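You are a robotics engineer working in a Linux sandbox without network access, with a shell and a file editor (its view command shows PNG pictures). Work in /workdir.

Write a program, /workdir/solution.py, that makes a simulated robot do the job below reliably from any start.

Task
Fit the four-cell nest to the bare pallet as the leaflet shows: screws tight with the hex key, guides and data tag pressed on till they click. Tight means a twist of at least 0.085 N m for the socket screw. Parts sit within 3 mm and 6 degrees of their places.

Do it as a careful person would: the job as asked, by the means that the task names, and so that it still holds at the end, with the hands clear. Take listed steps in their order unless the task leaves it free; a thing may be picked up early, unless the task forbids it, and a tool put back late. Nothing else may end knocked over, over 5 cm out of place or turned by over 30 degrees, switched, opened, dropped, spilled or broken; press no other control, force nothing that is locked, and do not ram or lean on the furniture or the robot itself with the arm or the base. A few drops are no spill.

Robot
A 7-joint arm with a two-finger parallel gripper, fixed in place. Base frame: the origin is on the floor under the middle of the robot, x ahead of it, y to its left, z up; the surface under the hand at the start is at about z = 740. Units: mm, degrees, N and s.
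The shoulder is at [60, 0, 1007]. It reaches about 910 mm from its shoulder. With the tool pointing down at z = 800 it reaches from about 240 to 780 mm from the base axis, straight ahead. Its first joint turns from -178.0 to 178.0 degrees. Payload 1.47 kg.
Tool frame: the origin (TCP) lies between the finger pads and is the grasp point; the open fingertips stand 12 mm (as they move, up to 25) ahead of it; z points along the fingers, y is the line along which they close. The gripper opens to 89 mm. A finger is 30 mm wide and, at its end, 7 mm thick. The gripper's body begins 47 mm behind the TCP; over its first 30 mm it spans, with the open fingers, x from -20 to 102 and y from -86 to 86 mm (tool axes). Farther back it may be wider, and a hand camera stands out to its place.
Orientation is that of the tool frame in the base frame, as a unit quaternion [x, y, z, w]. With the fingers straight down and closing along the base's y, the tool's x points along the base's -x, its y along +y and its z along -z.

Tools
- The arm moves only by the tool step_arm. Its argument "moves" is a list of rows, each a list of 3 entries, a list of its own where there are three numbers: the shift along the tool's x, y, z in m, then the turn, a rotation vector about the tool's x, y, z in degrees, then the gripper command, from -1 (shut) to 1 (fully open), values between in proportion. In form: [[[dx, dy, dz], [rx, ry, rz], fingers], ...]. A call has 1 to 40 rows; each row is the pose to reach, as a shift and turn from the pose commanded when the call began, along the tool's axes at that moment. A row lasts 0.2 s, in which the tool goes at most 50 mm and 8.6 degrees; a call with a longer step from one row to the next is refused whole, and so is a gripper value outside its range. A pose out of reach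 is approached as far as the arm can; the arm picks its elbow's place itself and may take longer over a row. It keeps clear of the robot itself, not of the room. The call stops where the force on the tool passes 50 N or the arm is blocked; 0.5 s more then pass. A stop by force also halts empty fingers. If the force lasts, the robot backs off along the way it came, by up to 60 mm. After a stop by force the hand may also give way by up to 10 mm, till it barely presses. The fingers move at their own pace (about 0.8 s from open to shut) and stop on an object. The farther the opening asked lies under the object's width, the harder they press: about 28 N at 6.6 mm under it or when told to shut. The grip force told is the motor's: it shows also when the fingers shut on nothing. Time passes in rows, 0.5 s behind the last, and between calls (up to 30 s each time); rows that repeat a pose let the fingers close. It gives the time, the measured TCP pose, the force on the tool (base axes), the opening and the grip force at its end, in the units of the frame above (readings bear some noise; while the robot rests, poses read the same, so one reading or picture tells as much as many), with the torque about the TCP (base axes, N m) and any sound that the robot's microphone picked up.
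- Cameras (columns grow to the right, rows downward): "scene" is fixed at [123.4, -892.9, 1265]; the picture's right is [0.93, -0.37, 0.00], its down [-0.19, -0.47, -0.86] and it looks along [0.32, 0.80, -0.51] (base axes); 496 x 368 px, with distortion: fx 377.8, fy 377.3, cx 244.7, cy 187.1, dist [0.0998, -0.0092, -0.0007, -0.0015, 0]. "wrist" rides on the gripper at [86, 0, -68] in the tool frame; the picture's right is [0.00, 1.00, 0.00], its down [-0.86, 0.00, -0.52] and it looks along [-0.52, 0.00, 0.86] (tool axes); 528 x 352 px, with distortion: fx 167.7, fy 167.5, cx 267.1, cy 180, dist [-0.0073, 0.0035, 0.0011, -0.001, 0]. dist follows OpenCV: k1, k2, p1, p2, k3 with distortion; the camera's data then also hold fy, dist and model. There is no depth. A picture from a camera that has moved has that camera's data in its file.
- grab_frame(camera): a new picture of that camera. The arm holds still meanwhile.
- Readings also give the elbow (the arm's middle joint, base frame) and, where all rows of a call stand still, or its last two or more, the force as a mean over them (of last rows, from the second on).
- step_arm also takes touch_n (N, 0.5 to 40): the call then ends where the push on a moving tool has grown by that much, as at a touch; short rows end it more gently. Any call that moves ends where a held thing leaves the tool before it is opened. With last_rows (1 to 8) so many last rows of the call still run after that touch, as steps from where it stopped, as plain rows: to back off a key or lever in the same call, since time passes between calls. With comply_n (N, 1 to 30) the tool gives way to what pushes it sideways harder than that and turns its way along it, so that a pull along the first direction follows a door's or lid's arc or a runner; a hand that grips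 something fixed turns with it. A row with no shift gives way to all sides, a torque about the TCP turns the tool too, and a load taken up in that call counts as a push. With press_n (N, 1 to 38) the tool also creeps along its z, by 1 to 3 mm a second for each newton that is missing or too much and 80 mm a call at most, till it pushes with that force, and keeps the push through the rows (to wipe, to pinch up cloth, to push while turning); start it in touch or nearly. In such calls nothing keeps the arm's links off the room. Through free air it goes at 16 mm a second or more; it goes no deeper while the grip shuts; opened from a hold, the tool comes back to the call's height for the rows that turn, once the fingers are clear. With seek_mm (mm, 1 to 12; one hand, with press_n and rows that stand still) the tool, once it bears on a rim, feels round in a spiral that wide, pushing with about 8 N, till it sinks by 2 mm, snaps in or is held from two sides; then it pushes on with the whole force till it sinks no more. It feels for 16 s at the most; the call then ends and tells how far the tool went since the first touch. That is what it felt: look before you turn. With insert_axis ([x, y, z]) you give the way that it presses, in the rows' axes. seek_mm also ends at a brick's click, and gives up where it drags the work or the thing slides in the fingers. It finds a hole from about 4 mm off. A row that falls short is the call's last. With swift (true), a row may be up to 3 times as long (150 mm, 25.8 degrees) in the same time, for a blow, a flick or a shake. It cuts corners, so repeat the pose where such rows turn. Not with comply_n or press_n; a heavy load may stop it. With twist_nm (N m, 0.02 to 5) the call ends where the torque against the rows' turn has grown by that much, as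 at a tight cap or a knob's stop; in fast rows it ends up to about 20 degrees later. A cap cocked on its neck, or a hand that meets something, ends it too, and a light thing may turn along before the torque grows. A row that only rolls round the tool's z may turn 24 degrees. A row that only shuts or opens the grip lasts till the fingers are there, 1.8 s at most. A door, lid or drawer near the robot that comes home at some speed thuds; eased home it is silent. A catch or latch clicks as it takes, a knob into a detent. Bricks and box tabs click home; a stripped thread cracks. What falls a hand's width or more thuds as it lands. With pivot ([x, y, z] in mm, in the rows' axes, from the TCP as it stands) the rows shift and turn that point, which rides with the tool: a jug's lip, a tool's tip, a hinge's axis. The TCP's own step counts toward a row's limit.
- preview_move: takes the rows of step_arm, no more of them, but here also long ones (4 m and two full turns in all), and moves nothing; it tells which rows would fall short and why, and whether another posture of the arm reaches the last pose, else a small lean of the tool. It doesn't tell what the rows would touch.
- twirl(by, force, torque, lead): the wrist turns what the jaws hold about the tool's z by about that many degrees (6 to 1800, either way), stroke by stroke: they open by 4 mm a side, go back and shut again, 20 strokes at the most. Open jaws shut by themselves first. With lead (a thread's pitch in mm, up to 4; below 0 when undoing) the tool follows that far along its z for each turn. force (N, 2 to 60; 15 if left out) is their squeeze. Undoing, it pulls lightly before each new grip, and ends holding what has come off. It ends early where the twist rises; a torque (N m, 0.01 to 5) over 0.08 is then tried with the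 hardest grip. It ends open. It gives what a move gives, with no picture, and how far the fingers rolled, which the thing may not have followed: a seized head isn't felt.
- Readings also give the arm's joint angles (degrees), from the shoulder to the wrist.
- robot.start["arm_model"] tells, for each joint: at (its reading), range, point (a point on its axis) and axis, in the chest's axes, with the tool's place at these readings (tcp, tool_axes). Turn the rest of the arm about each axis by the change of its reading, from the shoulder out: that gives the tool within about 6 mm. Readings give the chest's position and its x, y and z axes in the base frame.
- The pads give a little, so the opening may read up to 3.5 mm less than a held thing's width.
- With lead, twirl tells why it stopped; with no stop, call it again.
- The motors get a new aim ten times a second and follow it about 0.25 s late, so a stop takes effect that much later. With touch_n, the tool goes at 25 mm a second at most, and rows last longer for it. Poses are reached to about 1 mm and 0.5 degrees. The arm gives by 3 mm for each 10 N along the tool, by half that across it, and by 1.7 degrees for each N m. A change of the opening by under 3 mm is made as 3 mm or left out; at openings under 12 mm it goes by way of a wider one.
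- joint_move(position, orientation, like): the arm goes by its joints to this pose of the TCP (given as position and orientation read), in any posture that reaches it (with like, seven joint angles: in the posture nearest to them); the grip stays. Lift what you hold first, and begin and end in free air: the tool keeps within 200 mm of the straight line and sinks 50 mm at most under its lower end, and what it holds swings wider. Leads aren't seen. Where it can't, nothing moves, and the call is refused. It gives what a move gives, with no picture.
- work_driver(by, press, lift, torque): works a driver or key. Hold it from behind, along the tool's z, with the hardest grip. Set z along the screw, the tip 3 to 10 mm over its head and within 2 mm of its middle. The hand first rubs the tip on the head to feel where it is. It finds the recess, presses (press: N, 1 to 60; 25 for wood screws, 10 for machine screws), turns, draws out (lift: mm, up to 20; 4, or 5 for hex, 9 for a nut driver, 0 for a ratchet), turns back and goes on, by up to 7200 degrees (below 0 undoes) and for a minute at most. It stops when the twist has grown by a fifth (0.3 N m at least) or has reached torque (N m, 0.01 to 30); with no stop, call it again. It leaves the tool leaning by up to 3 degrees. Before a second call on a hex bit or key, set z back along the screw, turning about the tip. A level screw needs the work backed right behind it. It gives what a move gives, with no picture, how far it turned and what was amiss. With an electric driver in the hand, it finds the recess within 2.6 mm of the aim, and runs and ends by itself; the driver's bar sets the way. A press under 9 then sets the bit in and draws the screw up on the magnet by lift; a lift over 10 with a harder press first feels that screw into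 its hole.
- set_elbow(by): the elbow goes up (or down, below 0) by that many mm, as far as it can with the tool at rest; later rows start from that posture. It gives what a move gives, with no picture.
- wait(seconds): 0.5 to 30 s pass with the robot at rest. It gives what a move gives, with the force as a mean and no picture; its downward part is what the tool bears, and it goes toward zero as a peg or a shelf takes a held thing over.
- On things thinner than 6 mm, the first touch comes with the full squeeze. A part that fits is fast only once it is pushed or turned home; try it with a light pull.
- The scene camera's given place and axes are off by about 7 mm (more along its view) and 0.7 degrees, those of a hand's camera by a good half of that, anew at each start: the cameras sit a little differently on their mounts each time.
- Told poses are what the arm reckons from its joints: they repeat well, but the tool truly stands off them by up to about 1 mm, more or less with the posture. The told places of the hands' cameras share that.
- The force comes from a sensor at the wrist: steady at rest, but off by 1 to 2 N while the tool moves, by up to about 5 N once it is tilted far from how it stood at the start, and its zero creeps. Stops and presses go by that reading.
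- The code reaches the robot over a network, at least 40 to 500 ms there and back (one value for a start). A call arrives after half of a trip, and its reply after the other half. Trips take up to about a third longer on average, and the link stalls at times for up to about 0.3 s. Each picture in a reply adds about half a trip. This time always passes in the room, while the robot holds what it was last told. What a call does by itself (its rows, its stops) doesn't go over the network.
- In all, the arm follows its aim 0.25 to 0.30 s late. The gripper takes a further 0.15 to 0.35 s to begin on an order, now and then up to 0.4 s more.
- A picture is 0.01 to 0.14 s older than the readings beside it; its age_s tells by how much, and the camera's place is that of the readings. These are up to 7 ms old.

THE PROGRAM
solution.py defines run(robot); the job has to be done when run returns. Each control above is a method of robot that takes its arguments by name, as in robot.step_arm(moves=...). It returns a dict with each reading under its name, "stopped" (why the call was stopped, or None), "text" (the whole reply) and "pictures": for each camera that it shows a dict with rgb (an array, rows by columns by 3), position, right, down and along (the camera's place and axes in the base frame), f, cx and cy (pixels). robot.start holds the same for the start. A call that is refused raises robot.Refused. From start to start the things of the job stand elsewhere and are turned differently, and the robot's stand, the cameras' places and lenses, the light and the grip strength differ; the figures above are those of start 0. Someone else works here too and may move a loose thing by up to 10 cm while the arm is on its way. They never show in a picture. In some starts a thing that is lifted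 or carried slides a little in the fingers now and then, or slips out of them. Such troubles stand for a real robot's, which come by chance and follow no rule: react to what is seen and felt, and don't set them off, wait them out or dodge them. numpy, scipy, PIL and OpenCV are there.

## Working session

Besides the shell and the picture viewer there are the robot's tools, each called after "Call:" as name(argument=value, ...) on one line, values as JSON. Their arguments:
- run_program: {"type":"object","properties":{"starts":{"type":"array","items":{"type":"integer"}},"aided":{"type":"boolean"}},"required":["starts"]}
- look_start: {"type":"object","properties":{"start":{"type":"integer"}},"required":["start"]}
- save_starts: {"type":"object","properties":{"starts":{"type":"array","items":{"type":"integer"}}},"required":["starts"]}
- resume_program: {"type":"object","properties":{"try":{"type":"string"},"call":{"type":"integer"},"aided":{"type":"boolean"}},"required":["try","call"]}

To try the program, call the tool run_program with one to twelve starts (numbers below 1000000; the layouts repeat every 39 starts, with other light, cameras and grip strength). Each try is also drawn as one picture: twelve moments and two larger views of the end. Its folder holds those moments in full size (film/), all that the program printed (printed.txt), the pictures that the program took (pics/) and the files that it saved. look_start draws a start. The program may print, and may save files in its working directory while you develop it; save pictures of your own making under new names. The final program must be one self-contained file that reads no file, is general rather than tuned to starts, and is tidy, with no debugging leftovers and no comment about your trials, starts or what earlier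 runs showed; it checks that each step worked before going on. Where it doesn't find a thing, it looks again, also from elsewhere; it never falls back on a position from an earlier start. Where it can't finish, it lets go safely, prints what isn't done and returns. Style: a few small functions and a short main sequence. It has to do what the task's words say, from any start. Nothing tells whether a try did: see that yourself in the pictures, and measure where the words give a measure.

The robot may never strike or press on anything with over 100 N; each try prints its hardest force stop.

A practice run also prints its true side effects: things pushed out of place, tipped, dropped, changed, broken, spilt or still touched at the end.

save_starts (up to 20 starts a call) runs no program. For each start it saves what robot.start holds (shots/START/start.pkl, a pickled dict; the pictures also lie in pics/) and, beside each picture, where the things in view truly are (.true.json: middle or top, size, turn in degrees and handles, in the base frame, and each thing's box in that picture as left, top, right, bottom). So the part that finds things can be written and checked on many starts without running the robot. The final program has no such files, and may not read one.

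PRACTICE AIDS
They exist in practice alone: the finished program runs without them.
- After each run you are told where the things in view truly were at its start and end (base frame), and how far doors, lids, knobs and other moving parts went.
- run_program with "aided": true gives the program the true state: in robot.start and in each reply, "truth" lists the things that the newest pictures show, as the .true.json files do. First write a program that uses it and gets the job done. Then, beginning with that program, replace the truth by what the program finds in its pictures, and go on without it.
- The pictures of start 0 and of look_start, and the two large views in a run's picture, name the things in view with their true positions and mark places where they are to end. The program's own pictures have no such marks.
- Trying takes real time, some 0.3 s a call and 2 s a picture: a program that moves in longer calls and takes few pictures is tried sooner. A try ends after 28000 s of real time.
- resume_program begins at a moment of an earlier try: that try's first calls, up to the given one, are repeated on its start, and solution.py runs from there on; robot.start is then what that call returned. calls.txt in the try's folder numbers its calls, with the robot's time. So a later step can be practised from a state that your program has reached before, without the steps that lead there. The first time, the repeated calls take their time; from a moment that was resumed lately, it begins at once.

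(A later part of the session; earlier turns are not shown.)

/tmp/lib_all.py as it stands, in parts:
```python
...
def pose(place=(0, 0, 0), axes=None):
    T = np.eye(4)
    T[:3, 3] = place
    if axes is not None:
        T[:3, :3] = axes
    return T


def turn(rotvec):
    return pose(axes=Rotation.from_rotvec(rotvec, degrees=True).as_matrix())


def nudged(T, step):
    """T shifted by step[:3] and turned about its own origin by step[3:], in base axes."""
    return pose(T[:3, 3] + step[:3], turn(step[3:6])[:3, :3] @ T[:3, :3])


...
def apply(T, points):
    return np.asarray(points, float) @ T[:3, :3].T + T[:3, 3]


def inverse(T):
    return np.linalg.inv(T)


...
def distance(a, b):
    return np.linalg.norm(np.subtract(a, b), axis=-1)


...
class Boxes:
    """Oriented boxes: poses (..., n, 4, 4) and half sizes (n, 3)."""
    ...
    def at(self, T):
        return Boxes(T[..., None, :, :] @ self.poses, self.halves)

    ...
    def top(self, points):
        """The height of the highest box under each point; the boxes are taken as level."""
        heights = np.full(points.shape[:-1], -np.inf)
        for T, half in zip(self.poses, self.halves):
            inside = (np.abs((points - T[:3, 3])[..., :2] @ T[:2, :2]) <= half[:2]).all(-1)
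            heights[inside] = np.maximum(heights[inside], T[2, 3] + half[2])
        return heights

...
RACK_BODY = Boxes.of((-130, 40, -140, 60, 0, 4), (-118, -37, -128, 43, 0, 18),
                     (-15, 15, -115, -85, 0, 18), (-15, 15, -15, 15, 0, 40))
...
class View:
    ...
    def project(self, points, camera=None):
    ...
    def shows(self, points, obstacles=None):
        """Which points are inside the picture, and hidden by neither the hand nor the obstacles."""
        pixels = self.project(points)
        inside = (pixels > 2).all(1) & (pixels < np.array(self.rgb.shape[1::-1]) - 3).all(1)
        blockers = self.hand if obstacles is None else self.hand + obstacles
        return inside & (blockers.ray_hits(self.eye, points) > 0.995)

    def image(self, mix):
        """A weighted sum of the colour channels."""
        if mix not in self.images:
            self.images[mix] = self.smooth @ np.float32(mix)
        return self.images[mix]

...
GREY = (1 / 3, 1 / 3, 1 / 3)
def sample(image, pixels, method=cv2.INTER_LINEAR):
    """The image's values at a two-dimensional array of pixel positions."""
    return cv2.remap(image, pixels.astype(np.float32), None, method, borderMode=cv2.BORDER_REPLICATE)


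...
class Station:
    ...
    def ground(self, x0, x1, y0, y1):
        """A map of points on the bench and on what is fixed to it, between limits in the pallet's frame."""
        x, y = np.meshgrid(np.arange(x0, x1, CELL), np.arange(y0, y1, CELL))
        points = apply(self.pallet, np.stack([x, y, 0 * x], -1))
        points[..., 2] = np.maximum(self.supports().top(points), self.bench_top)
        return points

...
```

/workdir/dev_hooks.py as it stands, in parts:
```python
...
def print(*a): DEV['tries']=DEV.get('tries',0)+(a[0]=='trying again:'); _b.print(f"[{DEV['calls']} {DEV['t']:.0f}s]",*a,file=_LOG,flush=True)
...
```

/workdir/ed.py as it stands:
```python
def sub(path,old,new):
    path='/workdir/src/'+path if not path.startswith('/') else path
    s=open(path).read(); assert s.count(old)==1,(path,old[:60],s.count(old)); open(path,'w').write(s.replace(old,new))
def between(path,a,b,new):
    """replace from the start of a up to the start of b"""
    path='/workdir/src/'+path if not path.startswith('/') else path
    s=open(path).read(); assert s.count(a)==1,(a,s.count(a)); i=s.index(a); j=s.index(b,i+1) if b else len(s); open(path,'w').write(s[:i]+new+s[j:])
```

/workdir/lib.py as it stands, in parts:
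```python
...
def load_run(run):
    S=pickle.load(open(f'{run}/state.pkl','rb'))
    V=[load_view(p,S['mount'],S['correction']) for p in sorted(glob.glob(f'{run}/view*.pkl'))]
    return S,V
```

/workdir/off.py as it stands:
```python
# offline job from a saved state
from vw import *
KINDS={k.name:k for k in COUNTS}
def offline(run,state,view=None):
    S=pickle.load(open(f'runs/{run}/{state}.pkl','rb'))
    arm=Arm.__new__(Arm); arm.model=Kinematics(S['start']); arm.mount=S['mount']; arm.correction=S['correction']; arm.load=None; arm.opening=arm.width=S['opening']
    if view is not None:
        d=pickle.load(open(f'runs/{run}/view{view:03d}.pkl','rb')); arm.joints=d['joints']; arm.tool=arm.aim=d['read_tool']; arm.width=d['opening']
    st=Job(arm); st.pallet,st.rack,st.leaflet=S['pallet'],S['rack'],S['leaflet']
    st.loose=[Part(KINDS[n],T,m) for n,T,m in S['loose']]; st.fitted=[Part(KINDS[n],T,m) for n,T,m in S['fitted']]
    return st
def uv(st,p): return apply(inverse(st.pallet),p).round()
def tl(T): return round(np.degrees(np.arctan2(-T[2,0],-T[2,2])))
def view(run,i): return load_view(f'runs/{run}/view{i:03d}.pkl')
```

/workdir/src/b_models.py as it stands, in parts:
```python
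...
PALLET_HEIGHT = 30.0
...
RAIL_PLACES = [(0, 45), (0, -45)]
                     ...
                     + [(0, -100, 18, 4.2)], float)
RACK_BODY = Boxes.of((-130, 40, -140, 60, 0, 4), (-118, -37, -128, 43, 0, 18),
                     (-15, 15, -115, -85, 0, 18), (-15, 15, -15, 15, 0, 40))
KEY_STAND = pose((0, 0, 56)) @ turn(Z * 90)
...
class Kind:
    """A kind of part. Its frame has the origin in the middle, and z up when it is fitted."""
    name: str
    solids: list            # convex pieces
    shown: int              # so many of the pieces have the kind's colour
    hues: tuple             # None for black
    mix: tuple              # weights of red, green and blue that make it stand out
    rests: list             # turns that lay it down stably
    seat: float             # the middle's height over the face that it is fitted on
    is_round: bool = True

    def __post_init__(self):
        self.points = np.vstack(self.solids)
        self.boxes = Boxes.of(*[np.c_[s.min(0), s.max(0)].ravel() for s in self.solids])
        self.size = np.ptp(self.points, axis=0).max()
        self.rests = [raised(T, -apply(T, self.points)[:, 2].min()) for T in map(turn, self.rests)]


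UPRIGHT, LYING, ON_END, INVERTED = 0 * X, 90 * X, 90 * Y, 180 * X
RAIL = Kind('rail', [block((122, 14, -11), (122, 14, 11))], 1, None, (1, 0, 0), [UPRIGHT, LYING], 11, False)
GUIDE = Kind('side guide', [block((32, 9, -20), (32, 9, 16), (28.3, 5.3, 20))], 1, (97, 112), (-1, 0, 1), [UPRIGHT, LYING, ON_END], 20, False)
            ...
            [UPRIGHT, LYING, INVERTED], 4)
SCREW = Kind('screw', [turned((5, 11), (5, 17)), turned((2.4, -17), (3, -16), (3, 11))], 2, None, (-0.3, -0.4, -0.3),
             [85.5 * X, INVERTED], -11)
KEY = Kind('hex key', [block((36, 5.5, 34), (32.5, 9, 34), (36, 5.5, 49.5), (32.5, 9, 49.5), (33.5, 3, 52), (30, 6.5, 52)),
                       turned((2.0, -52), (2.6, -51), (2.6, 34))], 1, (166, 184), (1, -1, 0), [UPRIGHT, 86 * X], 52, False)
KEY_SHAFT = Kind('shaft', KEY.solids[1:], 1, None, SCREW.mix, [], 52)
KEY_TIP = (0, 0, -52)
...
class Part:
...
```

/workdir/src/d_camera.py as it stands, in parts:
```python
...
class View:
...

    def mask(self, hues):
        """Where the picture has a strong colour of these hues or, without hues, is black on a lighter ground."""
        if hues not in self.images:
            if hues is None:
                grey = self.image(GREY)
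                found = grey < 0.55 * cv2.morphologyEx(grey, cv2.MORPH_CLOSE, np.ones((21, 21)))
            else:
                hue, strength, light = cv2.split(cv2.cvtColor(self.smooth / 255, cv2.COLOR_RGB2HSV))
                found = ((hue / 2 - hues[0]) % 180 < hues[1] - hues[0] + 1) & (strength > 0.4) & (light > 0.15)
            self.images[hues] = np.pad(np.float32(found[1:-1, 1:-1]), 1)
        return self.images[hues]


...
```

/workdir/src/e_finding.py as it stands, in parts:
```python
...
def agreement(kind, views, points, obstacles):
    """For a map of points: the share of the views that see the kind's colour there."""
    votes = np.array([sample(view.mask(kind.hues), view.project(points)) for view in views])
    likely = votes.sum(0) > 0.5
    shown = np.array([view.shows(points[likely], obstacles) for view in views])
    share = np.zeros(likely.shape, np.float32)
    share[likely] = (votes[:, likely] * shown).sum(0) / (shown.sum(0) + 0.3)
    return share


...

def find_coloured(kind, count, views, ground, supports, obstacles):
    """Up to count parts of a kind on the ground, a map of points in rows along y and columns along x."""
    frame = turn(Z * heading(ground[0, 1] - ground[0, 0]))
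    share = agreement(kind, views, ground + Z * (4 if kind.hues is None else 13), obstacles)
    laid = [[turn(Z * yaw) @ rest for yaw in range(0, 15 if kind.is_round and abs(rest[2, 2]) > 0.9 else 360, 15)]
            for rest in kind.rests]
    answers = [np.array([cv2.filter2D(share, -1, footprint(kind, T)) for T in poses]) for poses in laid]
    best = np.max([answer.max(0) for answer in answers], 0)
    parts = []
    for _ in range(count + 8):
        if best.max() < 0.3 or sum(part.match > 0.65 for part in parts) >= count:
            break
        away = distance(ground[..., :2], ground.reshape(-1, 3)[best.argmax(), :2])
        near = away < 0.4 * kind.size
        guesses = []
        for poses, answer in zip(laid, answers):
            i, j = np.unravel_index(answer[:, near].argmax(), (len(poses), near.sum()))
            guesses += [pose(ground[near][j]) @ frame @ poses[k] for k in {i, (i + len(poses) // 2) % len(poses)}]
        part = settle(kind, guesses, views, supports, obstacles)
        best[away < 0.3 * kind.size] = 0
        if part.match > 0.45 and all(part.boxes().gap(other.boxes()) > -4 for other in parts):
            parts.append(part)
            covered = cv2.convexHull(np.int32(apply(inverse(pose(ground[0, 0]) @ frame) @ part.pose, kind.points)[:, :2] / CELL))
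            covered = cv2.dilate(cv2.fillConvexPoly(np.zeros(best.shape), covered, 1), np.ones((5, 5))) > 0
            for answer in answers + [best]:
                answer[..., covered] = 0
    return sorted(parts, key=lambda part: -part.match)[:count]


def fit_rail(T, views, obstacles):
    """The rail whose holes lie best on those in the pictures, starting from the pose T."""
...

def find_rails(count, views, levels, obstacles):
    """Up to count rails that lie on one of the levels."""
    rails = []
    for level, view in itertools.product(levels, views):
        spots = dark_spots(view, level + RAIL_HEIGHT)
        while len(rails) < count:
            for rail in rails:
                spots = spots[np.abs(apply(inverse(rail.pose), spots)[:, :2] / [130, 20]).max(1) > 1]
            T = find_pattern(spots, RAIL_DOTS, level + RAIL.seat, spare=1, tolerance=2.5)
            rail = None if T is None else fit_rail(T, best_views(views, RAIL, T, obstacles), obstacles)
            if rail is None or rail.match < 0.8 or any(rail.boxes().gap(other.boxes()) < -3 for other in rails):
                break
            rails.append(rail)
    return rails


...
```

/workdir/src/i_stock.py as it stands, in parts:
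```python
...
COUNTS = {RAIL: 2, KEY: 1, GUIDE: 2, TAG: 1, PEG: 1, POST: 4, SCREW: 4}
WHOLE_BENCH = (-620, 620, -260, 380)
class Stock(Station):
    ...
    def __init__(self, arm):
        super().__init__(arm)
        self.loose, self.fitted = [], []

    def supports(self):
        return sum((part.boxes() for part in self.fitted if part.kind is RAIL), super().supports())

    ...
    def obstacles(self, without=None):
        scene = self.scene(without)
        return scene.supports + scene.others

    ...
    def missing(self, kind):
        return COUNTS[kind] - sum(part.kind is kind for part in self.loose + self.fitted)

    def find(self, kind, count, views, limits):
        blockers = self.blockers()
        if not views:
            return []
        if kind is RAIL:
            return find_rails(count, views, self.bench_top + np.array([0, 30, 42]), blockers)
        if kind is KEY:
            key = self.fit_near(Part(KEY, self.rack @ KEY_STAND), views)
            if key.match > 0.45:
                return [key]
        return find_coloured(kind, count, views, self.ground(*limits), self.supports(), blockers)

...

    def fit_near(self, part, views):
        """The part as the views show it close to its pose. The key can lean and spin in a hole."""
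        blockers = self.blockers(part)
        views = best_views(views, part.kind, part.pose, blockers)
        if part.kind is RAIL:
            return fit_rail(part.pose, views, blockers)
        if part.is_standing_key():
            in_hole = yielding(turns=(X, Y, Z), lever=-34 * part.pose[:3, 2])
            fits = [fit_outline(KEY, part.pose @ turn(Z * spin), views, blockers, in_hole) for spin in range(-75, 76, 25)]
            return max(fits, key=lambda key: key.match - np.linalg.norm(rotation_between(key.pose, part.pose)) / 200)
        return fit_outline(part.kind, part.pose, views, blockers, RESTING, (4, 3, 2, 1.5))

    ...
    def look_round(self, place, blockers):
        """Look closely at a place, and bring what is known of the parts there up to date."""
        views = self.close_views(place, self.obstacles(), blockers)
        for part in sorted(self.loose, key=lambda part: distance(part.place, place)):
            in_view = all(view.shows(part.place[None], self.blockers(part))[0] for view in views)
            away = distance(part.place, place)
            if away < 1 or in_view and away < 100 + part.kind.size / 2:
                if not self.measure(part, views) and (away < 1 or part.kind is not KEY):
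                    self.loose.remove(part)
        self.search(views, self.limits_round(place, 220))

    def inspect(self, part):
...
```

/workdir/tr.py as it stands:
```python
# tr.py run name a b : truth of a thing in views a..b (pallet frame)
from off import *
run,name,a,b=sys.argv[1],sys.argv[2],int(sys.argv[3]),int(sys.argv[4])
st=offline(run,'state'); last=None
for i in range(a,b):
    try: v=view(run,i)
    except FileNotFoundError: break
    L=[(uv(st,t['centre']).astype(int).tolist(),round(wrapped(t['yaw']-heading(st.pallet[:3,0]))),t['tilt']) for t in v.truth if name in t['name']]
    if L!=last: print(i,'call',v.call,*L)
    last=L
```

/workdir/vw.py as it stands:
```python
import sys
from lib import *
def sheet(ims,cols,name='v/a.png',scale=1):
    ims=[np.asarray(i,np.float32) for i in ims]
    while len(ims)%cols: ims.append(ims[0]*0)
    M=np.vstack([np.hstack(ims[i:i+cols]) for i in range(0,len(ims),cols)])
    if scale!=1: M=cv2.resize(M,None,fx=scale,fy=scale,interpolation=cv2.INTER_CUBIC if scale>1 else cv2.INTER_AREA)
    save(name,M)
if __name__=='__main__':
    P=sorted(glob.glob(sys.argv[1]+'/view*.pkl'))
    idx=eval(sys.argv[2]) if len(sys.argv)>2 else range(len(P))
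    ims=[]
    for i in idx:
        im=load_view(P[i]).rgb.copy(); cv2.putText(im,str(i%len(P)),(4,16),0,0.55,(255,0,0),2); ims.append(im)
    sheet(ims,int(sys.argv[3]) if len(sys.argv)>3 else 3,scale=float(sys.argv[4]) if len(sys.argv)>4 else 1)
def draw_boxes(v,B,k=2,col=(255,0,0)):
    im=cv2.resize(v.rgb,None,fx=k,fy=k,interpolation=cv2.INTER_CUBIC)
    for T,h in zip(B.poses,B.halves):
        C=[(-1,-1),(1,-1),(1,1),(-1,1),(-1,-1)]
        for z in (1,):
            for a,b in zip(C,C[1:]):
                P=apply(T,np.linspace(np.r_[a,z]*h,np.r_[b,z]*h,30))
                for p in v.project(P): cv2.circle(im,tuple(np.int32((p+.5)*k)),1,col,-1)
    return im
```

View /workdir/v/a.png

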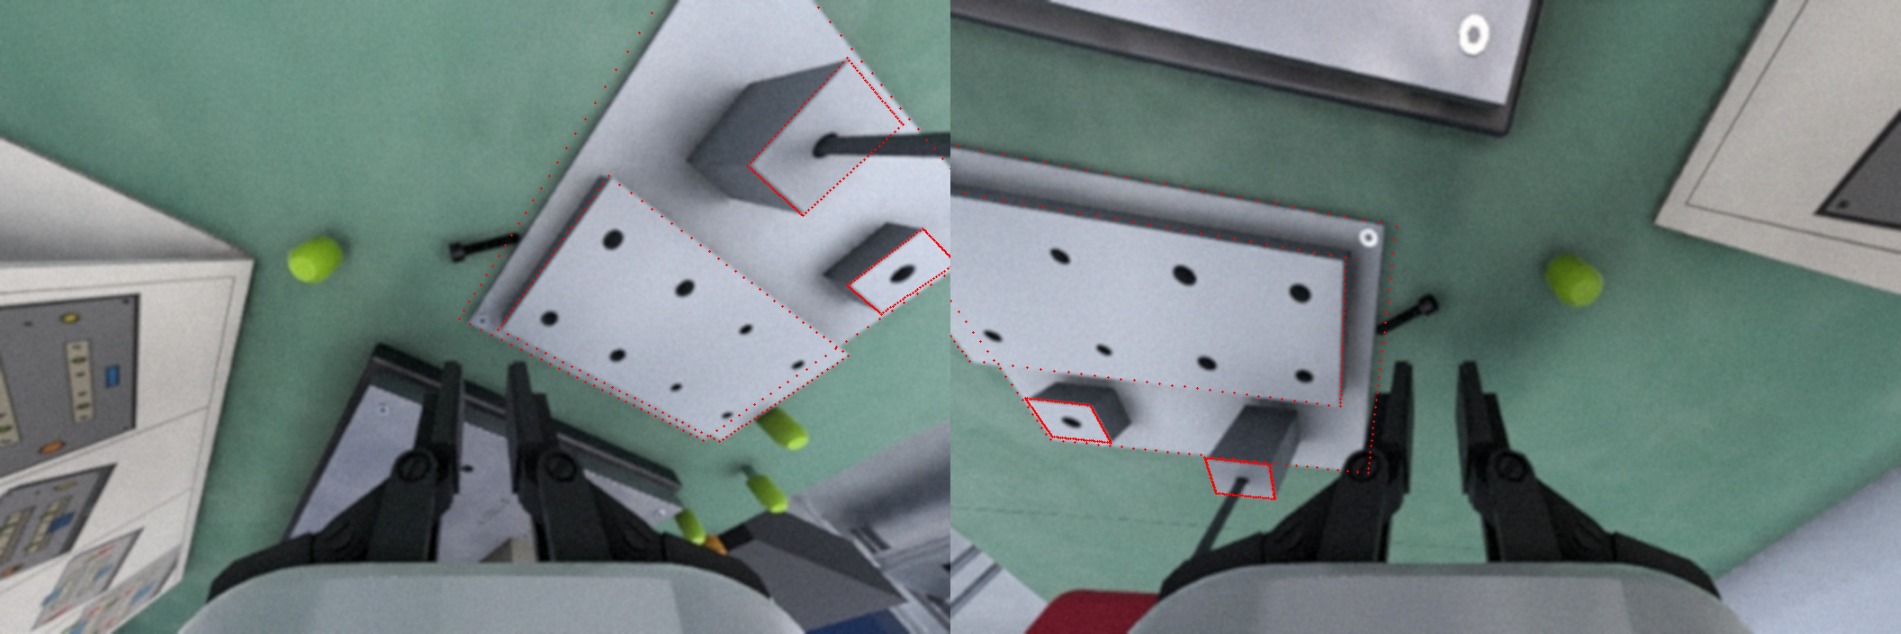

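```bash
cd /workdir && cat > t8.py <<'E'
from off import *
def edge(V,frame,p0,p1,normal,ob,rng=9):
    out=[]
    for v in V:
        s=np.arange(-rng,rng,0.25); L=np.linspace(p0,p1,15)
        P=apply(frame,L[:,None]+s[:,None]*np.array(normal))
        mid=apply(frame,L)
        # only seen from inside (so that the side face is hidden)
        e=apply(inverse(frame),v.eye)
        if (e-np.array(p0))@normal>0: continue
        ok=v.shows(mid+Z,ob)&v.shows(P[:,0]+Z,ob)&v.shows(P[:,-1]+Z,ob)
        if ok.sum()<5 or distance(v.eye,mid.mean(0))>300: continue
        pr=sample(v.image((-1,1.3,-.3)),v.project(P[ok]),cv2.INTER_CUBIC).mean(0)
        pr2=sample(v.image(GREY),v.project(P[ok]),cv2.INTER_CUBIC).mean(0)
        out.append((round(s[np.diff(pr).argmax()]+.12,1),round(s[np.diff(pr2).argmin()]+.12,1)))
    return out
for run in ('030_start5','030_start0','030_start3','030_start6'):
    S,V=load_run('runs/'+run); st=offline(run,'state'); V=V[3:70]
    ob=Boxes(RACK_BODY.poses[1:],RACK_BODY.halves[1:]).at(st.rack)
    print(run,(inverse(st.pallet)@st.rack)[:3,3])
    for n,a,b,nr in (('+v',(-120,60,4),(30,60,4),Y),('-v',(-120,-140,4),(30,-140,4),-Y),('+u',(40,-130,4),(40,50,4),X),('-u',(-130,-130,4),(-130,50,4),-X)):
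        print('  ',n,np.array(edge(V,st.rack,a,b,nr,ob)).T.tolist())
    ob=Boxes(RACK_BODY.poses[2:],RACK_BODY.halves[2:]).at(st.rack)
    for n,a,b,nr in (('r+v',(-110,43,18),(-45,43,18),Y),('r-v',(-110,-128,18),(-45,-128,18),-Y),('r+u',(-37,-120,18),(-37,35,18),X),('r-u',(-118,-120,18),(-118,35,18),-X)):
        E=np.array(edge(V,st.rack,a,b,nr,ob,4)); print('  ',n,np.median(E[:,1]) if len(E) else None,len(E))
E
python3 t8.py
```

```text
030_start5 [390.02  30.04 -30.  ]
   +v [[-4.4, -4.9, -4.4, -3.4, 7.6], [-5.1, -4.9, -5.4, -5.6, -5.6]]
   -v [[0.4, -1.6, 0.1], [-0.1, -0.1, 0.1]]
   +u [[-0.1, 0.6, 0.4, 0.4, 0.1, 0.4], [-0.1, 0.6, 0.4, 0.1, 0.1, -0.6]]
   -u [[0.4, -0.1], [-0.4, -1.1]]
   r+v -0.75 4
   r-v -0.25 10
   r+u 0.4 9
   r-u 0.6 7
030_start0 [389.91  30.03 -30.  ]
   +v [[-4.9, -5.1, -5.9], [-5.6, -5.1, -5.9]]
   -v [[-0.1, -0.6, -0.6, 0.4, -0.1, -0.4, -0.1, 0.1], [-0.1, -0.6, -0.6, 0.4, -0.9, -0.4, -0.4, -0.1]]
   +u [[-0.1, 0.4, 0.6, 0.6, -0.1, 0.1, 0.1], [-0.4, -0.1, 0.1, -0.1, -0.6, 0.1, -0.1]]
   -u [[0.4], [-0.4]]
   r+v -0.5 4
   r-v -0.6 10
   r+u 0.4 6
   r-u -0.6 11
030_start3 [390.09  30.05 -30.  ]
   +v [[-1.1, -4.9, -4.9, -4.9], [-5.1, -5.9, -5.4, -4.9]]
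   -v [[7.1, 0.9, 0.6, -0.4], [-0.6, -0.1, -0.4, -0.4]]
   +u [[8.6, 0.4, 0.1, 0.1, 0.9, 0.1, 0.4, -0.1, -0.1, 0.1, -0.6, 0.1, -0.6, -1.6, 0.9, -0.1], [4.6, -0.4, -0.1, 0.1, 0.6, 0.1, 0.1, -0.1, -0.1, -0.1, -0.6, 0.1, -0.6, -0.1, -0.4, -0.1]]
   -u [[-0.1, 0.1, 0.6, -0.4], [-0.9, -0.9, -0.4, -0.4]]
   r+v -0.1 3
   r-v -0.6 17
   r+u 0.4 14
   r-u -0.9 13
030_start6 [389.98  30.16 -30.  ]
   +v []
   -v []
   +u []
   -u []
   r+v -1.1 1
   r-v -1.1 3
   r+u 0.0 2
   r-u None 0
```

```bash
cd /workdir && sed -i 's/Boxes.of((-130, 40, -140, 60, 0, 4), (-118, -37, -128, 43, 0, 18),/Boxes.of((-130, 40, -140, 55, 0, 4), (-117.5, -37.5, -127.5, 42.5, 0, 18),/' src/b_models.py && sed -n 33,66p runs/030_start6/calls.txt | cut -c1-200; sed -n 3,40p runs/030_start6/log.txt | cut -c1-200; python3 tr.py 030_start6 rail 10 40
```

```text
33 75.2 s grab_frame
34 81.2 s joint_move
35 81.4 s grab_frame
36 86.6 s joint_move
37 88.4 s step_arm
38 88.7 s grab_frame
39 91.5 s step_arm
40 93.1 s step_arm
41 95.1 s step_arm
42 96.5 s step_arm
43 98.5 s joint_move
44 99.8 s joint_move
45 100.1 s grab_frame
46 102.1 s joint_move
47 102.4 s grab_frame
48 104.7 s joint_move
49 105.0 s grab_frame
50 108.4 s joint_move
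51 108.6 s grab_frame
52 113.0 s joint_move
53 113.3 s grab_frame
54 117.5 s joint_move
55 119.4 s joint_move
56 121.8 s step_arm
57 122.1 s grab_frame
58 124.9 s step_arm
59 127.2 s step_arm
60 128.2 s step_arm
61 129.9 s step_arm
62 131.3 s step_arm
63 133.2 s joint_move
64 135.1 s joint_move
65 135.4 s grab_frame
66 138.1 s joint_move
[31 53s] set up [('rail', [-284.0, -52.0, -19.0], np.float64(1.0)), ('rail', [-394.0, 66.0, -19.0], np.float64(1.0)), ('x key', [390.0, 30.0, 26.0], np.float64(0.86)), ('guide', [-78.0, -174.0, -21.0]
[31 53s] === advance rail [-0. 45. 11.]
[35 81s]     near 13 [-0.1  0.1  0.1] m0.83
[35 81s] take rail [-284.  -52.  -19.] m0.83 cost 1.2 w 28 43 tilts -8 -7 to [-0. 45. 11.] view 15
[38 88s]     near 15 [-0.2  0.1 -0.1] m1.00
[40 93s]     felt None
[42 96s]    width 27.9
[43 98s]      joint_move {} [321.6, 490.2, 863.4] F [7.0, -2.6, 1.9] w 0.0 ['stopped: the held thing left the tool']
[43 98s] trying again: it slipped out of the fingers
[43 98s] LOOK FOR {'rail': 1} view 16
[49 105s]    still missing {}
[53 113s]     near 19 [0.1 0.5 0.3] m1.00
[53 113s] take rail [-394.   66.  -18.] m1.00 cost 1.3 w 28 43 tilts -15 -15 to [-0. 45. 11.] view 21
[57 122s]     near 21 [ 0.  -0.1 -0.2] m1.00
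[59 127s]     felt -1.8
[62 131s]    width 27.9
[63 133s]      joint_move {} [222.9, 664.9, 834.3] F [3.6, -0.2, 1.7] w 0.0 ['stopped: the held thing left the tool']
[63 133s] trying again: it slipped out of the fingers
[63 133s] LOOK FOR {'rail': 1} view 22
[69 142s]    still missing {}
[73 150s]     near 25 [-0.   0.3  0. ] m1.00
[73 150s] take rail [-356.   77.  -19.] m1.00 cost 1.3 w 28 43 tilts -15 -15 to [-0. 45. 11.] view 27
[76 156s]     near 27 [ 0.1 -0.2 -0.1] m1.00
[78 161s]     felt -1.8
[81 165s]    width 27.9
[84 169s]     hold rail true-est [ 0.47  0.29 -1.29] tilt 0 0.3 yaw 135.0 -45.2 ('in tool', array([-0.2, -0.5,  1.3]))
[84 169s]     inhand fit 28 [ 0.1  0.5 -0.3] [ 0.  -0.5  0.1] 0.67 tilt -15
[87 174s]     felt None
[89 177s]     pressed (8,) {} [ 0.   0.4 -0.3] [-1.3 -3.3  5.9]
[92 181s]     near 29 [-0.4  0.3  0.4] m1.00
[92 181s]     DONE rail true-est [ 0.6   0.33 -0.14] tilt 0 0.0 yaw 135.0 -45.0 
[92 181s] === advance rail [ -0. -45.  11.]
[97 189s]     near 30 [-0.3 -0.1  0.6] m1.00
[97 189s] take rail [-201.   10.   12.] m1.00 cost 2.2 w 28 43 tilts 8 7 to [ -0. -45.  11.] view 32
[101 195s]     near 32 [ 0.  -0.1 -0.5] m0.83
[103 200s]     felt None
[105 204s]      step_arm {} [222.0, 530.5, 845.5] F [0.0, -0.3, -0.1] w 0.0 ['stopped in row 3: the held thing left the tool']
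[105 204s] trying again: it slipped out of the fingers
10 call 27 ([-283, -53, -19], 88, 0) ([-394, 66, -19], -68, 0)
16 call 45 ([-200, 10, 11], 57, 0) ([-394, 66, -19], -68, 0)
22 call 65 ([-200, 10, 11], 57, 0) ([-355, 78, -19], -78, 0)
28 call 84 ([-200, 10, 11], 57, 0) ([0, 46, 55], 180, 0)
29 call 92 ([-200, 10, 11], 57, 0) ([0, 46, 11], 180, 0)
33 call 107 ([-201, 7, 11], 58, 0) ([0, 46, 11], 180, 0)
```

```bash
cd /workdir && grep -n -i -E "slip|left the tool|shifted|trying again" runs/0[12]*/log.txt runs/030_start[03]/log.txt | grep -v "no longer" | cut -c1-190 | head -40; ls runs
```

```text
runs/022_start0/log.txt:28:[89 165s]      step_arm {} [327.6, -514.2, 814.7] F [-0.2, 0.1, -0.2] w 0.0 ['stopped in row 3: the held thing left the tool']
runs/022_start0/log.txt:29:[89 165s] trying again: it slipped out of the fingers
runs/022_start0/log.txt:61:[168 307s] trying again: there is no viewpoint
runs/022_start0/log.txt:67:[185 340s] trying again: the arm stopped: the force on the tool passed its limit at 55 N (the readings are from after the stop); the commanded pose is now the meas
runs/022_start0/log.txt:76:[214 399s]      joint_move {} [571.8, 160.6, 820.6] F [-1.6, 3.3, -1.2] w 0.0 ['stopped: the held thing left the tool']
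runs/022_start0/log.txt:77:[214 399s] trying again: it slipped out of the fingers
runs/022_start0/log.txt:106:[332 636s] trying again: something is in the way of the fingers
runs/022_start0/log.txt:113:[366 703s] trying again: something is in the way of the fingers
runs/022_start0/log.txt:116:[376 725s] trying again: something is in the way of the fingers
runs/022_start0/log.txt:119:[385 744s] trying again: something is in the way of the fingers
runs/023_start2/log.txt:44:[108 214s] trying again: there is no clear way
runs/023_start2/log.txt:211:[506 1178s] trying again: the hex key does not go in
runs/023_start3/log.txt:33:[80 155s] trying again: there is no viewpoint
runs/023_start3/log.txt:37:[82 160s] trying again: there is no viewpoint
runs/023_start3/log.txt:41:[85 167s] trying again: there is no viewpoint
runs/023_start3/log.txt:45:[88 173s] trying again: there is no viewpoint
runs/023_start3/log.txt:49:[91 179s] trying again: there is no viewpoint
runs/023_start3/log.txt:53:[94 185s] trying again: there is no viewpoint
runs/023_start3/log.txt:57:[97 191s] trying again: there is no viewpoint
runs/023_start3/log.txt:61:[100 197s] trying again: there is no viewpoint
runs/023_start3/log.txt:65:[103 203s] trying again: there is no viewpoint
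runs/023_start3/log.txt:69:[106 209s] trying again: there is no viewpoint
runs/023_start3/log.txt:73:[109 215s] trying again: there is no viewpoint
runs/023_start3/log.txt:77:[112 222s] trying again: there is no viewpoint
runs/023_start4/log.txt:104:[283 592s] trying again: the screw does not get tight
runs/023_start4/log.txt:127:[332 692s] trying again: the hex key does not go in
runs/023_start4/log.txt:170:[420 850s] trying again: the hex key has moved
runs/023_start4/log.txt:184:[460 920s] trying again: the hex key does not go in
runs/023_start4/log.txt:267:[649 1241s] trying again: the hex key has moved
runs/023_start4/log.txt:308:[765 1436s] trying again: the hex key does not go in
runs/023_start4/log.txt:326:[799 1499s] trying again: joint_move was refused: it found no way there; nothing moved
runs/023_start4/log.txt:336:[818 1528s] trying again: joint_move was refused: it found no way there; nothing moved
runs/023_start4/log.txt:346:[837 1556s] trying again: joint_move was refused: it found no way there; nothing moved
runs/023_start4/log.txt:375:[934 1710s] trying again: something is in the way of the fingers
runs/023_start4/log.txt:376:[935 1711s] trying again: it did not work in many attempts
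runs/023_start4/log.txt:381:[944 1730s] trying again: something is in the way of the fingers
runs/023_start4/log.txt:385:[954 1750s] trying again: something is in the way of the fingers
runs/023_start4/log.txt:389:[963 1769s] trying again: something is in the way of the fingers
runs/023_start4/log.txt:394:[972 1787s] trying again: something is in the way of the fingers
runs/023_start4/log.txt:398:[981 1806s] trying again: something is in the way of the fingers
002_start1
004_start0
005_start0
006_start0
007_start0
008_start4
008_start9
009_start0
009_start1
009_start2
009_start3
009_start4
009_start5
009_start6
009_start7
010_start0
011_start0
012_start0
013_start0
014_start0
015_start0
016_start0
017_start0
018_start0
019_start0
020_start0
021_start0
022_start0
023_start2
023_start3
023_start4
023_start5
024_start4
025_start4
026_start4
027_start4
028_start4
029_start4
030_start0
030_start3
030_start5
030_start6
```

```bash
cd /workdir && cat > t8.py <<'E'
from off import *
ims=[]
for run,i in (('030_start6',33),('030_start6',34),('030_start6',35),('030_start5',22),('030_start0',21),('030_start3',21)):
    v=view(run,i); ims.append(v.rgb)
    L=np.log(v.smooth+8); ims.append(np.dstack([128+500*(L[...,0]-L[...,2])]*3))
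sheet(ims,4,scale=0.8)
E
python3 t8.py
```

```text
(no output)
```

View /workdir/v/a.png

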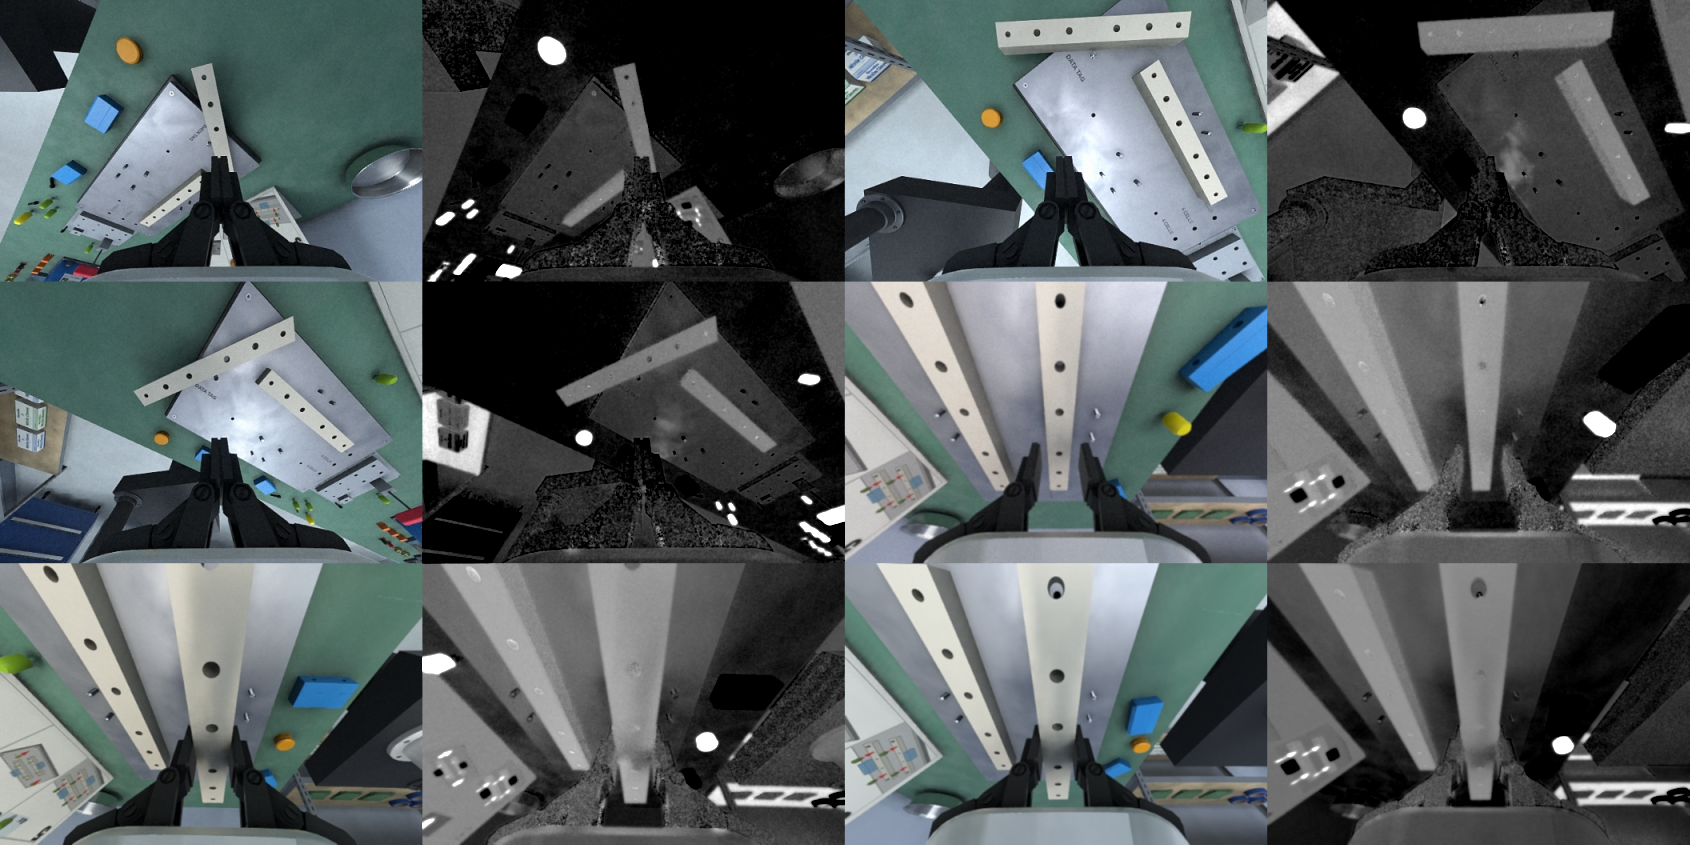

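```bash
cd /workdir && cat > t8.py <<'E'
from off import *
for run in [f'009_start{i}' for i in range(8)]+['030_start6','030_start5','030_start0','030_start3']:
    S,V=load_run('runs/'+run); V=V[S['first']:][:14]
    R=[t for t in S['truth'] if 'rail' in t['name']][:2]
    out={'palm':[],'rail':[],'pal':[],'mat':[]}
    for v in V:
        L=np.log(v.smooth+8); w=np.dstack([L[...,0]-L[...,2],L[...,0]-L[...,1],v.image(GREY)])
        ref=np.median(w[325:345,220:320].reshape(-1,3),0); out['palm'].append(ref)
        for n,P in (('rail',np.array([np.array(t['centre'])+11*Z for t in R])),('pal',apply(S['pallet'],[(140,0,0),(-140,0,0),(0,0,0),(0,-100,0)])),('mat',apply(S['pallet'],[(-240,-130,-30),(245,0,-30),(480,0,-30)]))):
            ok=v.shows(P+Z)&(distance(P,v.eye)<450)
            for p in v.project(P[ok]): out[n].append(w[int(p[1]),int(p[0])]-ref*[1,1,0])
    print(run,*[f"{n} {np.median(a,0).round(2)} rb[{np.percentile(np.array(a)[:,0],10):.2f} {np.percentile(np.array(a)[:,0],90):.2f}]" for n,a in out.items()])
E
python3 t8.py
```

```text
009_start0 palm [ -0.11  -0.09 120.86] rb[-0.14 -0.07] rail [  0.18   0.1  179.13] rb[0.11 0.20] pal [  0.01   0.05 130.47] rb[-0.06 0.05] mat [ -0.03  -0.16 109.3 ] rb[-0.07 0.03]
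009_start1 palm [ -0.24  -0.14 149.76] rb[-0.26 -0.20] rail [  0.16   0.07 182.36] rb[0.13 0.22] pal [ -0.05   0.   124.29] rb[-0.09 0.01] mat [-0.08 -0.2  96.11] rb[-0.12 -0.02]
009_start2 palm [ -0.08  -0.04 182.16] rb[-0.11 -0.02] rail [  0.19   0.08 227.87] rb[0.12 0.20] pal [ -0.01   0.02 162.  ] rb[-0.07 0.04] mat [ -0.05  -0.18 131.1 ] rb[-0.08 -0.03]
009_start3 palm [ -0.13  -0.07 157.39] rb[-0.16 -0.09] rail [  0.17   0.06 190.07] rb[0.14 0.20] pal [ -0.05   0.01 136.78] rb[-0.08 0.01] mat [ -0.05  -0.19 101.41] rb[-0.08 0.20]
009_start4 palm [ -0.17  -0.08 110.97] rb[-0.19 -0.11] rail [  0.17   0.08 171.7 ] rb[0.13 0.19] pal [ -0.01   0.03 126.13] rb[-0.07 0.06] mat [-0.04 -0.17 97.36] rb[-0.12 0.04]
009_start5 palm [ -0.08  -0.03 155.25] rb[-0.11 -0.04] rail [  0.14   0.05 186.92] rb[0.12 0.17] pal [ -0.05   0.   142.71] rb[-0.09 0.01] mat [ -0.06  -0.21 113.76] rb[-0.11 -0.00]
009_start6 palm [ -0.17  -0.11 122.88] rb[-0.20 -0.11] rail [  0.17   0.09 183.93] rb[0.11 0.20] pal [ -0.03   0.03 136.09] rb[-0.10 0.04] mat [-0.03 -0.12 59.43] rb[-0.08 0.18]
009_start7 palm [ -0.04  -0.02 127.85] rb[-0.05 0.02] rail [  0.18   0.08 171.94] rb[0.13 0.20] pal [ -0.02   0.02 121.09] rb[-0.09 0.02] mat [-0.03 -0.18 95.15] rb[-0.07 -0.00]
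030_start6 palm [ -0.17  -0.11 117.56] rb[-0.20 -0.12] rail [  0.16   0.08 174.8 ] rb[0.10 0.21] pal [ -0.02   0.04 137.61] rb[-0.07 0.05] mat [-0.06 -0.18 61.94] rb[-0.13 0.07]
030_start5 palm [ -0.08  -0.02 161.11] rb[-0.12 -0.04] rail [  0.15   0.06 186.33] rb[0.12 0.17] pal [ -0.03   0.   139.62] rb[-0.09 0.02] mat [ -0.07  -0.21 105.71] rb[-0.12 -0.04]
030_start0 palm [ -0.11  -0.09 120.92] rb[-0.12 -0.07] rail [  0.19   0.09 179.57] rb[0.12 0.20] pal [  0.02   0.05 133.42] rb[-0.06 0.06] mat [ -0.04  -0.16 109.21] rb[-0.08 0.03]
030_start3 palm [ -0.13  -0.07 150.12] rb[-0.16 -0.09] rail [  0.16   0.06 189.82] rb[0.12 0.19] pal [ -0.04   0.01 139.33] rb[-0.09 0.02] mat [ -0.05  -0.19 103.81] rb[-0.09 0.24]
```

```bash
cd /workdir && cat ed.py && cat > e1.py <<'E'
from ed import *
B,D,E,I='src/b_models.py','src/d_camera.py','src/e_finding.py','src/i_stock.py'
sub(B,"""    hues: tuple             # None for black
""","""    colour: object          # a range of hues, BLACK or BEIGE
""")
sub(B,"""UPRIGHT, LYING, ON_END, INVERTED =""","""BLACK, BEIGE = 'black', 'beige'
UPRIGHT, LYING, ON_END, INVERTED =""")
sub(B,"1, None, (1, 0, 0), [UPRIGHT, LYING], 11, False)","1, BEIGE, (2, 0, -2), [UPRIGHT, LYING], 11, False)")
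sub(B,"2, None, (-0.3, -0.4, -0.3),","2, BLACK, (-0.3, -0.4, -0.3),")
sub(B,"KEY.solids[1:], 1, None,","KEY.solids[1:], 1, BLACK,")
between(D,"    def mask(self, hues):","GREY = ",'''    def mask(self, colour):
        """Where the picture has the colour. Black and beige are judged against the rest of the picture."""
        if colour not in self.images:
            grey = self.image(GREY)
            if colour == BLACK:
                found = grey < 0.55 * cv2.morphologyEx(grey, cv2.MORPH_CLOSE, np.ones((21, 21)))
            elif colour == BEIGE:
                warmth = np.log(self.smooth + 8) @ (1, 0, -1)
                found = (np.abs(warmth - np.median(warmth) - 0.23) < 0.12) & (grey > 70)
            else:
                hue, strength, light = cv2.split(cv2.cvtColor(self.smooth / 255, cv2.COLOR_RGB2HSV))
                found = ((hue / 2 - colour[0]) % 180 < colour[1] - colour[0] + 1) & (strength > 0.4) & (light > 0.15)
            self.images[colour] = np.pad(np.float32(found[1:-1, 1:-1]), 1)
        return self.images[colour]


''')
sub(E,"view.mask(kind.hues)","view.mask(kind.colour)")
sub(E,"""def find_coloured(kind""",'''def bridging(T, obstacles):
    """A rail's level pose T, pitched and raised so that it rests on whatever is under it."""
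    along, slopes = np.linspace(-120, 120, 61), np.linspace(-0.4, 0.4, 81)
    heights = obstacles.top(T[:3, 3] + np.outer(along, T[:3, 0]))
    lifts = (heights - np.outer(slopes, along)).max(1)
    i = (lifts + np.abs(slopes)).argmin()
    pitch = np.cross(T[:3, 0], Z) * np.degrees(np.arctan(slopes[i]))
    return nudged(T, np.r_[0, 0, lifts[i] - apply(T, RAIL.points)[:, 2].min(), pitch])


def find_coloured(kind''')
sub(E,"""(4 if kind.hues is None else 13), obstacles)
    laid = [[turn(Z * yaw) @ rest for yaw in range(0, 15 if kind.is_round and abs(rest[2, 2]) > 0.9 else 360, 15)]
            for rest in kind.rests]
""","""(4 if kind is SCREW else 13), obstacles)
    yaws = range(0, 180, 3) if kind is RAIL else range(0, 360, 15)
    laid = [[turn(Z * yaw) @ rest for yaw in ([0] if kind.is_round and abs(rest[2, 2]) > 0.9 else yaws)] for rest in kind.rests]
""")
sub(E,"""            guesses += [pose(ground[near][j]) @ frame @ poses[k] for k in {i, (i + len(poses) // 2) % len(poses)}]
""","""            guess, reverse = (pose(ground[near][j]) @ frame @ poses[k] for k in (i, i - len(poses) // 2))
            guesses += [bridging(guess, obstacles)] if kind is RAIL else [guess, reverse][:len(poses)]
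""")
sub(E,'''def find_rails(count, views, levels, obstacles):
    """Up to count rails that lie on one of the levels."""
    rails = []
''','''def find_rails(known, views, levels, obstacles):
    """The rails, other than the known ones, that lie on one of the levels."""
    rails = list(known)
''')
sub(E,"while len(rails) < count:","while len(rails) < len(RAIL_PLACES):")
sub(E,"""            rails.append(rail)
    return rails
""","""            rails.append(rail)
    return rails[len(known):]
""")
between(I,"    def find(self, kind","    def fit_near",'''    def find(self, kind, views, limits):
        """Parts of a kind that are not known yet. What is seen where a close look found nothing counts for less."""
        blockers = self.blockers()
        if kind is RAIL:
            known = [part for part in self.loose + self.fitted if part.kind is RAIL]
            rails = find_rails(known, views, self.bench_top + np.array([0, PALLET_HEIGHT]), blockers)
            if rails:
                return rails
        if kind is KEY:
            key = self.fit_near(Part(KEY, self.rack @ KEY_STAND), views)
            if key.match > 0.45:
                return [key]
        gone = [part.place for part in self.gone if part.kind is kind]
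        parts = find_coloured(kind, self.missing(kind) + len(gone[:3]), views, self.ground(*limits), self.supports(), blockers)
        for part in parts:
            part.match -= 0.15 * sum(distance(part.place, place) < 20 for place in gone)
        return sorted([part for part in parts if part.match > 0.45], key=lambda part: -part.match)[:self.missing(kind)]

    def search(self, views, limits):
        for kind in COUNTS:
            if views and self.missing(kind) > 0:
                self.loose += self.find(kind, views, limits)

    def limits_round(self, place, reach):
        (x0, x1, y0, y1), (x, y, _) = WHOLE_BENCH, apply(inverse(self.pallet), place)
        x, y = np.clip(x, x0, x1), np.clip(y, y0, y1)
        return max(x - reach, x0), min(x + reach, x1), max(y - reach, y0), min(y + reach, y1)

''')
sub(I,"""        self.loose, self.fitted = [], []
""","""        self.loose, self.fitted = [], []
        self.gone = []          # parts that were not there at a closer look
""")
sub(I,"""                    self.loose.remove(part)
""","""                    self.loose.remove(part)
                    self.gone.append(part)
""")
sub(I,"""        if part.kind is RAIL:
            return fit_rail(part.pose, views, blockers)
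""","""        if part.kind is RAIL and abs(part.pose[2, 2]) > 0.8:
            return fit_rail(part.pose, views, blockers)
""")
E
python3 e1.py && cat > t8.py <<'E'
from off import *
st=offline('030_start6','state92',33); st.loose=[p for p in st.loose if p.kind is not RAIL]
V=[view('030_start6',i) for i in (33,34,35)]
t=time.time(); R=st.find(RAIL,V,WHOLE_BENCH); print([(p.match,apply(inverse(st.pallet),p.place)) for p in R],time.time()-t)
t=time.time(); R=find_coloured(RAIL,1,V,st.ground(*WHOLE_BENCH),st.supports(),st.blockers()); print([(p.match,apply(inverse(st.pallet),p.place),p.pose[:3,2]) for p in R],time.time()-t)
st=offline('030_start5','state205',47); st.loose=[p for p in st.loose if p.kind is not SCREW]
for I in ((47,48),(49,50,51),(54,55,56),(57,58,59),(62,63,64),(71,72,73),(74,75,76,77,78)):
    V=[view('030_start5',i) for i in I]
    t=time.time();print(I,[(round(p.match,2),uv(st,p.place)) for p in find_coloured(SCREW,4,V,st.ground(*WHOLE_BENCH),st.supports(),st.blockers())],time.time()-t)
E
python3 t8.py
```

```text
def sub(path,old,new):
    path='/workdir/src/'+path if not path.startswith('/') else path
    s=open(path).read(); assert s.count(old)==1,(path,old[:60],s.count(old)); open(path,'w').write(s.replace(old,new))
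def between(path,a,b,new):
    """replace from the start of a up to the start of b"""
    path='/workdir/src/'+path if not path.startswith('/') else path
    s=open(path).read(); assert s.count(a)==1,(a,s.count(a)); i=s.index(a); j=s.index(b,i+1) if b else len(s); open(path,'w').write(s[:i]+new+s[j:])
009_start0 palm [ -0.11  -0.09 120.86] rb[-0.14 -0.07] rail [  0.18   0.1  179.13] rb[0.11 0.20] pal [  0.01   0.05 130.47] rb[-0.06 0.05] mat [ -0.03  -0.16 109.3 ] rb[-0.07 0.03]
009_start1 palm [ -0.24  -0.14 149.76] rb[-0.26 -0.20] rail [  0.16   0.07 182.36] rb[0.13 0.22] pal [ -0.05   0.   124.29] rb[-0.09 0.01] mat [-0.08 -0.2  96.11] rb[-0.12 -0.02]
009_start2 palm [ -0.08  -0.04 182.16] rb[-0.11 -0.02] rail [  0.19   0.08 227.87] rb[0.12 0.20] pal [ -0.01   0.02 162.  ] rb[-0.07 0.04] mat [ -0.05  -0.18 131.1 ] rb[-0.08 -0.03]
009_start3 palm [ -0.13  -0.07 157.39] rb[-0.16 -0.09] rail [  0.17   0.06 190.07] rb[0.14 0.20] pal [ -0.05   0.01 136.78] rb[-0.08 0.01] mat [ -0.05  -0.19 101.41] rb[-0.08 0.20]
009_start4 palm [ -0.17  -0.08 110.97] rb[-0.19 -0.11] rail [  0.17   0.08 171.7 ] rb[0.13 0.19] pal [ -0.01   0.03 126.13] rb[-0.07 0.06] mat [-0.04 -0.17 97.36] rb[-0.12 0.04]
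009_start5 palm [ -0.08  -0.03 155.25] rb[-0.11 -0.04] rail [  0.14   0.05 186.92] rb[0.12 0.17] pal [ -0.05   0.   142.71] rb[-0.09 0.01] mat [ -0.06  -0.21 113.76] rb[-0.11 -0.00]
009_start6 palm [ -0.17  -0.11 122.88] rb[-0.20 -0.11] rail [  0.17   0.09 183.93] rb[0.11 0.20] pal [ -0.03   0.03 136.09] rb[-0.10 0.04] mat [-0.03 -0.12 59.43] rb[-0.08 0.18]
009_start7 palm [ -0.04  -0.02 127.85] rb[-0.05 0.02] rail [  0.18   0.08 171.94] rb[0.13 0.20] pal [ -0.02   0.02 121.09] rb[-0.09 0.02] mat [-0.03 -0.18 95.15] rb[-0.07 -0.00]
030_start6 palm [ -0.17  -0.11 117.56] rb[-0.20 -0.12] rail [  0.16   0.08 174.8 ] rb[0.10 0.21] pal [ -0.02   0.04 137.61] rb[-0.07 0.05] mat [-0.06 -0.18 61.94] rb[-0.13 0.07]
030_start5 palm [ -0.08  -0.02 161.11] rb[-0.12 -0.04] rail [  0.15   0.06 186.33] rb[0.12 0.17] pal [ -0.03   0.   139.62] rb[-0.09 0.02] mat [ -0.07  -0.21 105.71] rb[-0.12 -0.04]
030_start0 palm [ -0.11  -0.09 120.92] rb[-0.12 -0.07] rail [  0.19   0.09 179.57] rb[0.12 0.20] pal [  0.02   0.05 133.42] rb[-0.06 0.06] mat [ -0.04  -0.16 109.21] rb[-0.08 0.03]
030_start3 palm [ -0.13  -0.07 150.12] rb[-0.16 -0.09] rail [  0.16   0.06 189.82] rb[0.12 0.19] pal [ -0.04   0.01 139.33] rb[-0.09 0.02] mat [ -0.05  -0.19 103.81] rb[-0.09 0.24]Traceback (most recent call last):
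  File "/workdir/e1.py", line 3, in <module>
    sub(B,"""    hues: tuple             # None for black
    ~~~^^^^^^^^^^^^^^^^^^^^^^^^^^^^^^^^^^^^^^^^^^^^^^^^^^
    ""","""    colour: object          # a range of hues, BLACK or BEIGE
    ^^^^^^^^^^^^^^^^^^^^^^^^^^^^^^^^^^^^^^^^^^^^^^^^^^^^^^^^^^^^^^^^^^^^
    """)
    ^^^^
  File "/workdir/ed.py", line 3, in sub
    s=open(path).read(); assert s.count(old)==1,(path,old[:60],s.count(old)); open(path,'w').write(s.replace(old,new))
      ~~~~^^^^^^
FileNotFoundError: [Errno 2] No such file or directory: '/workdir/src/src/b_models.py'
```

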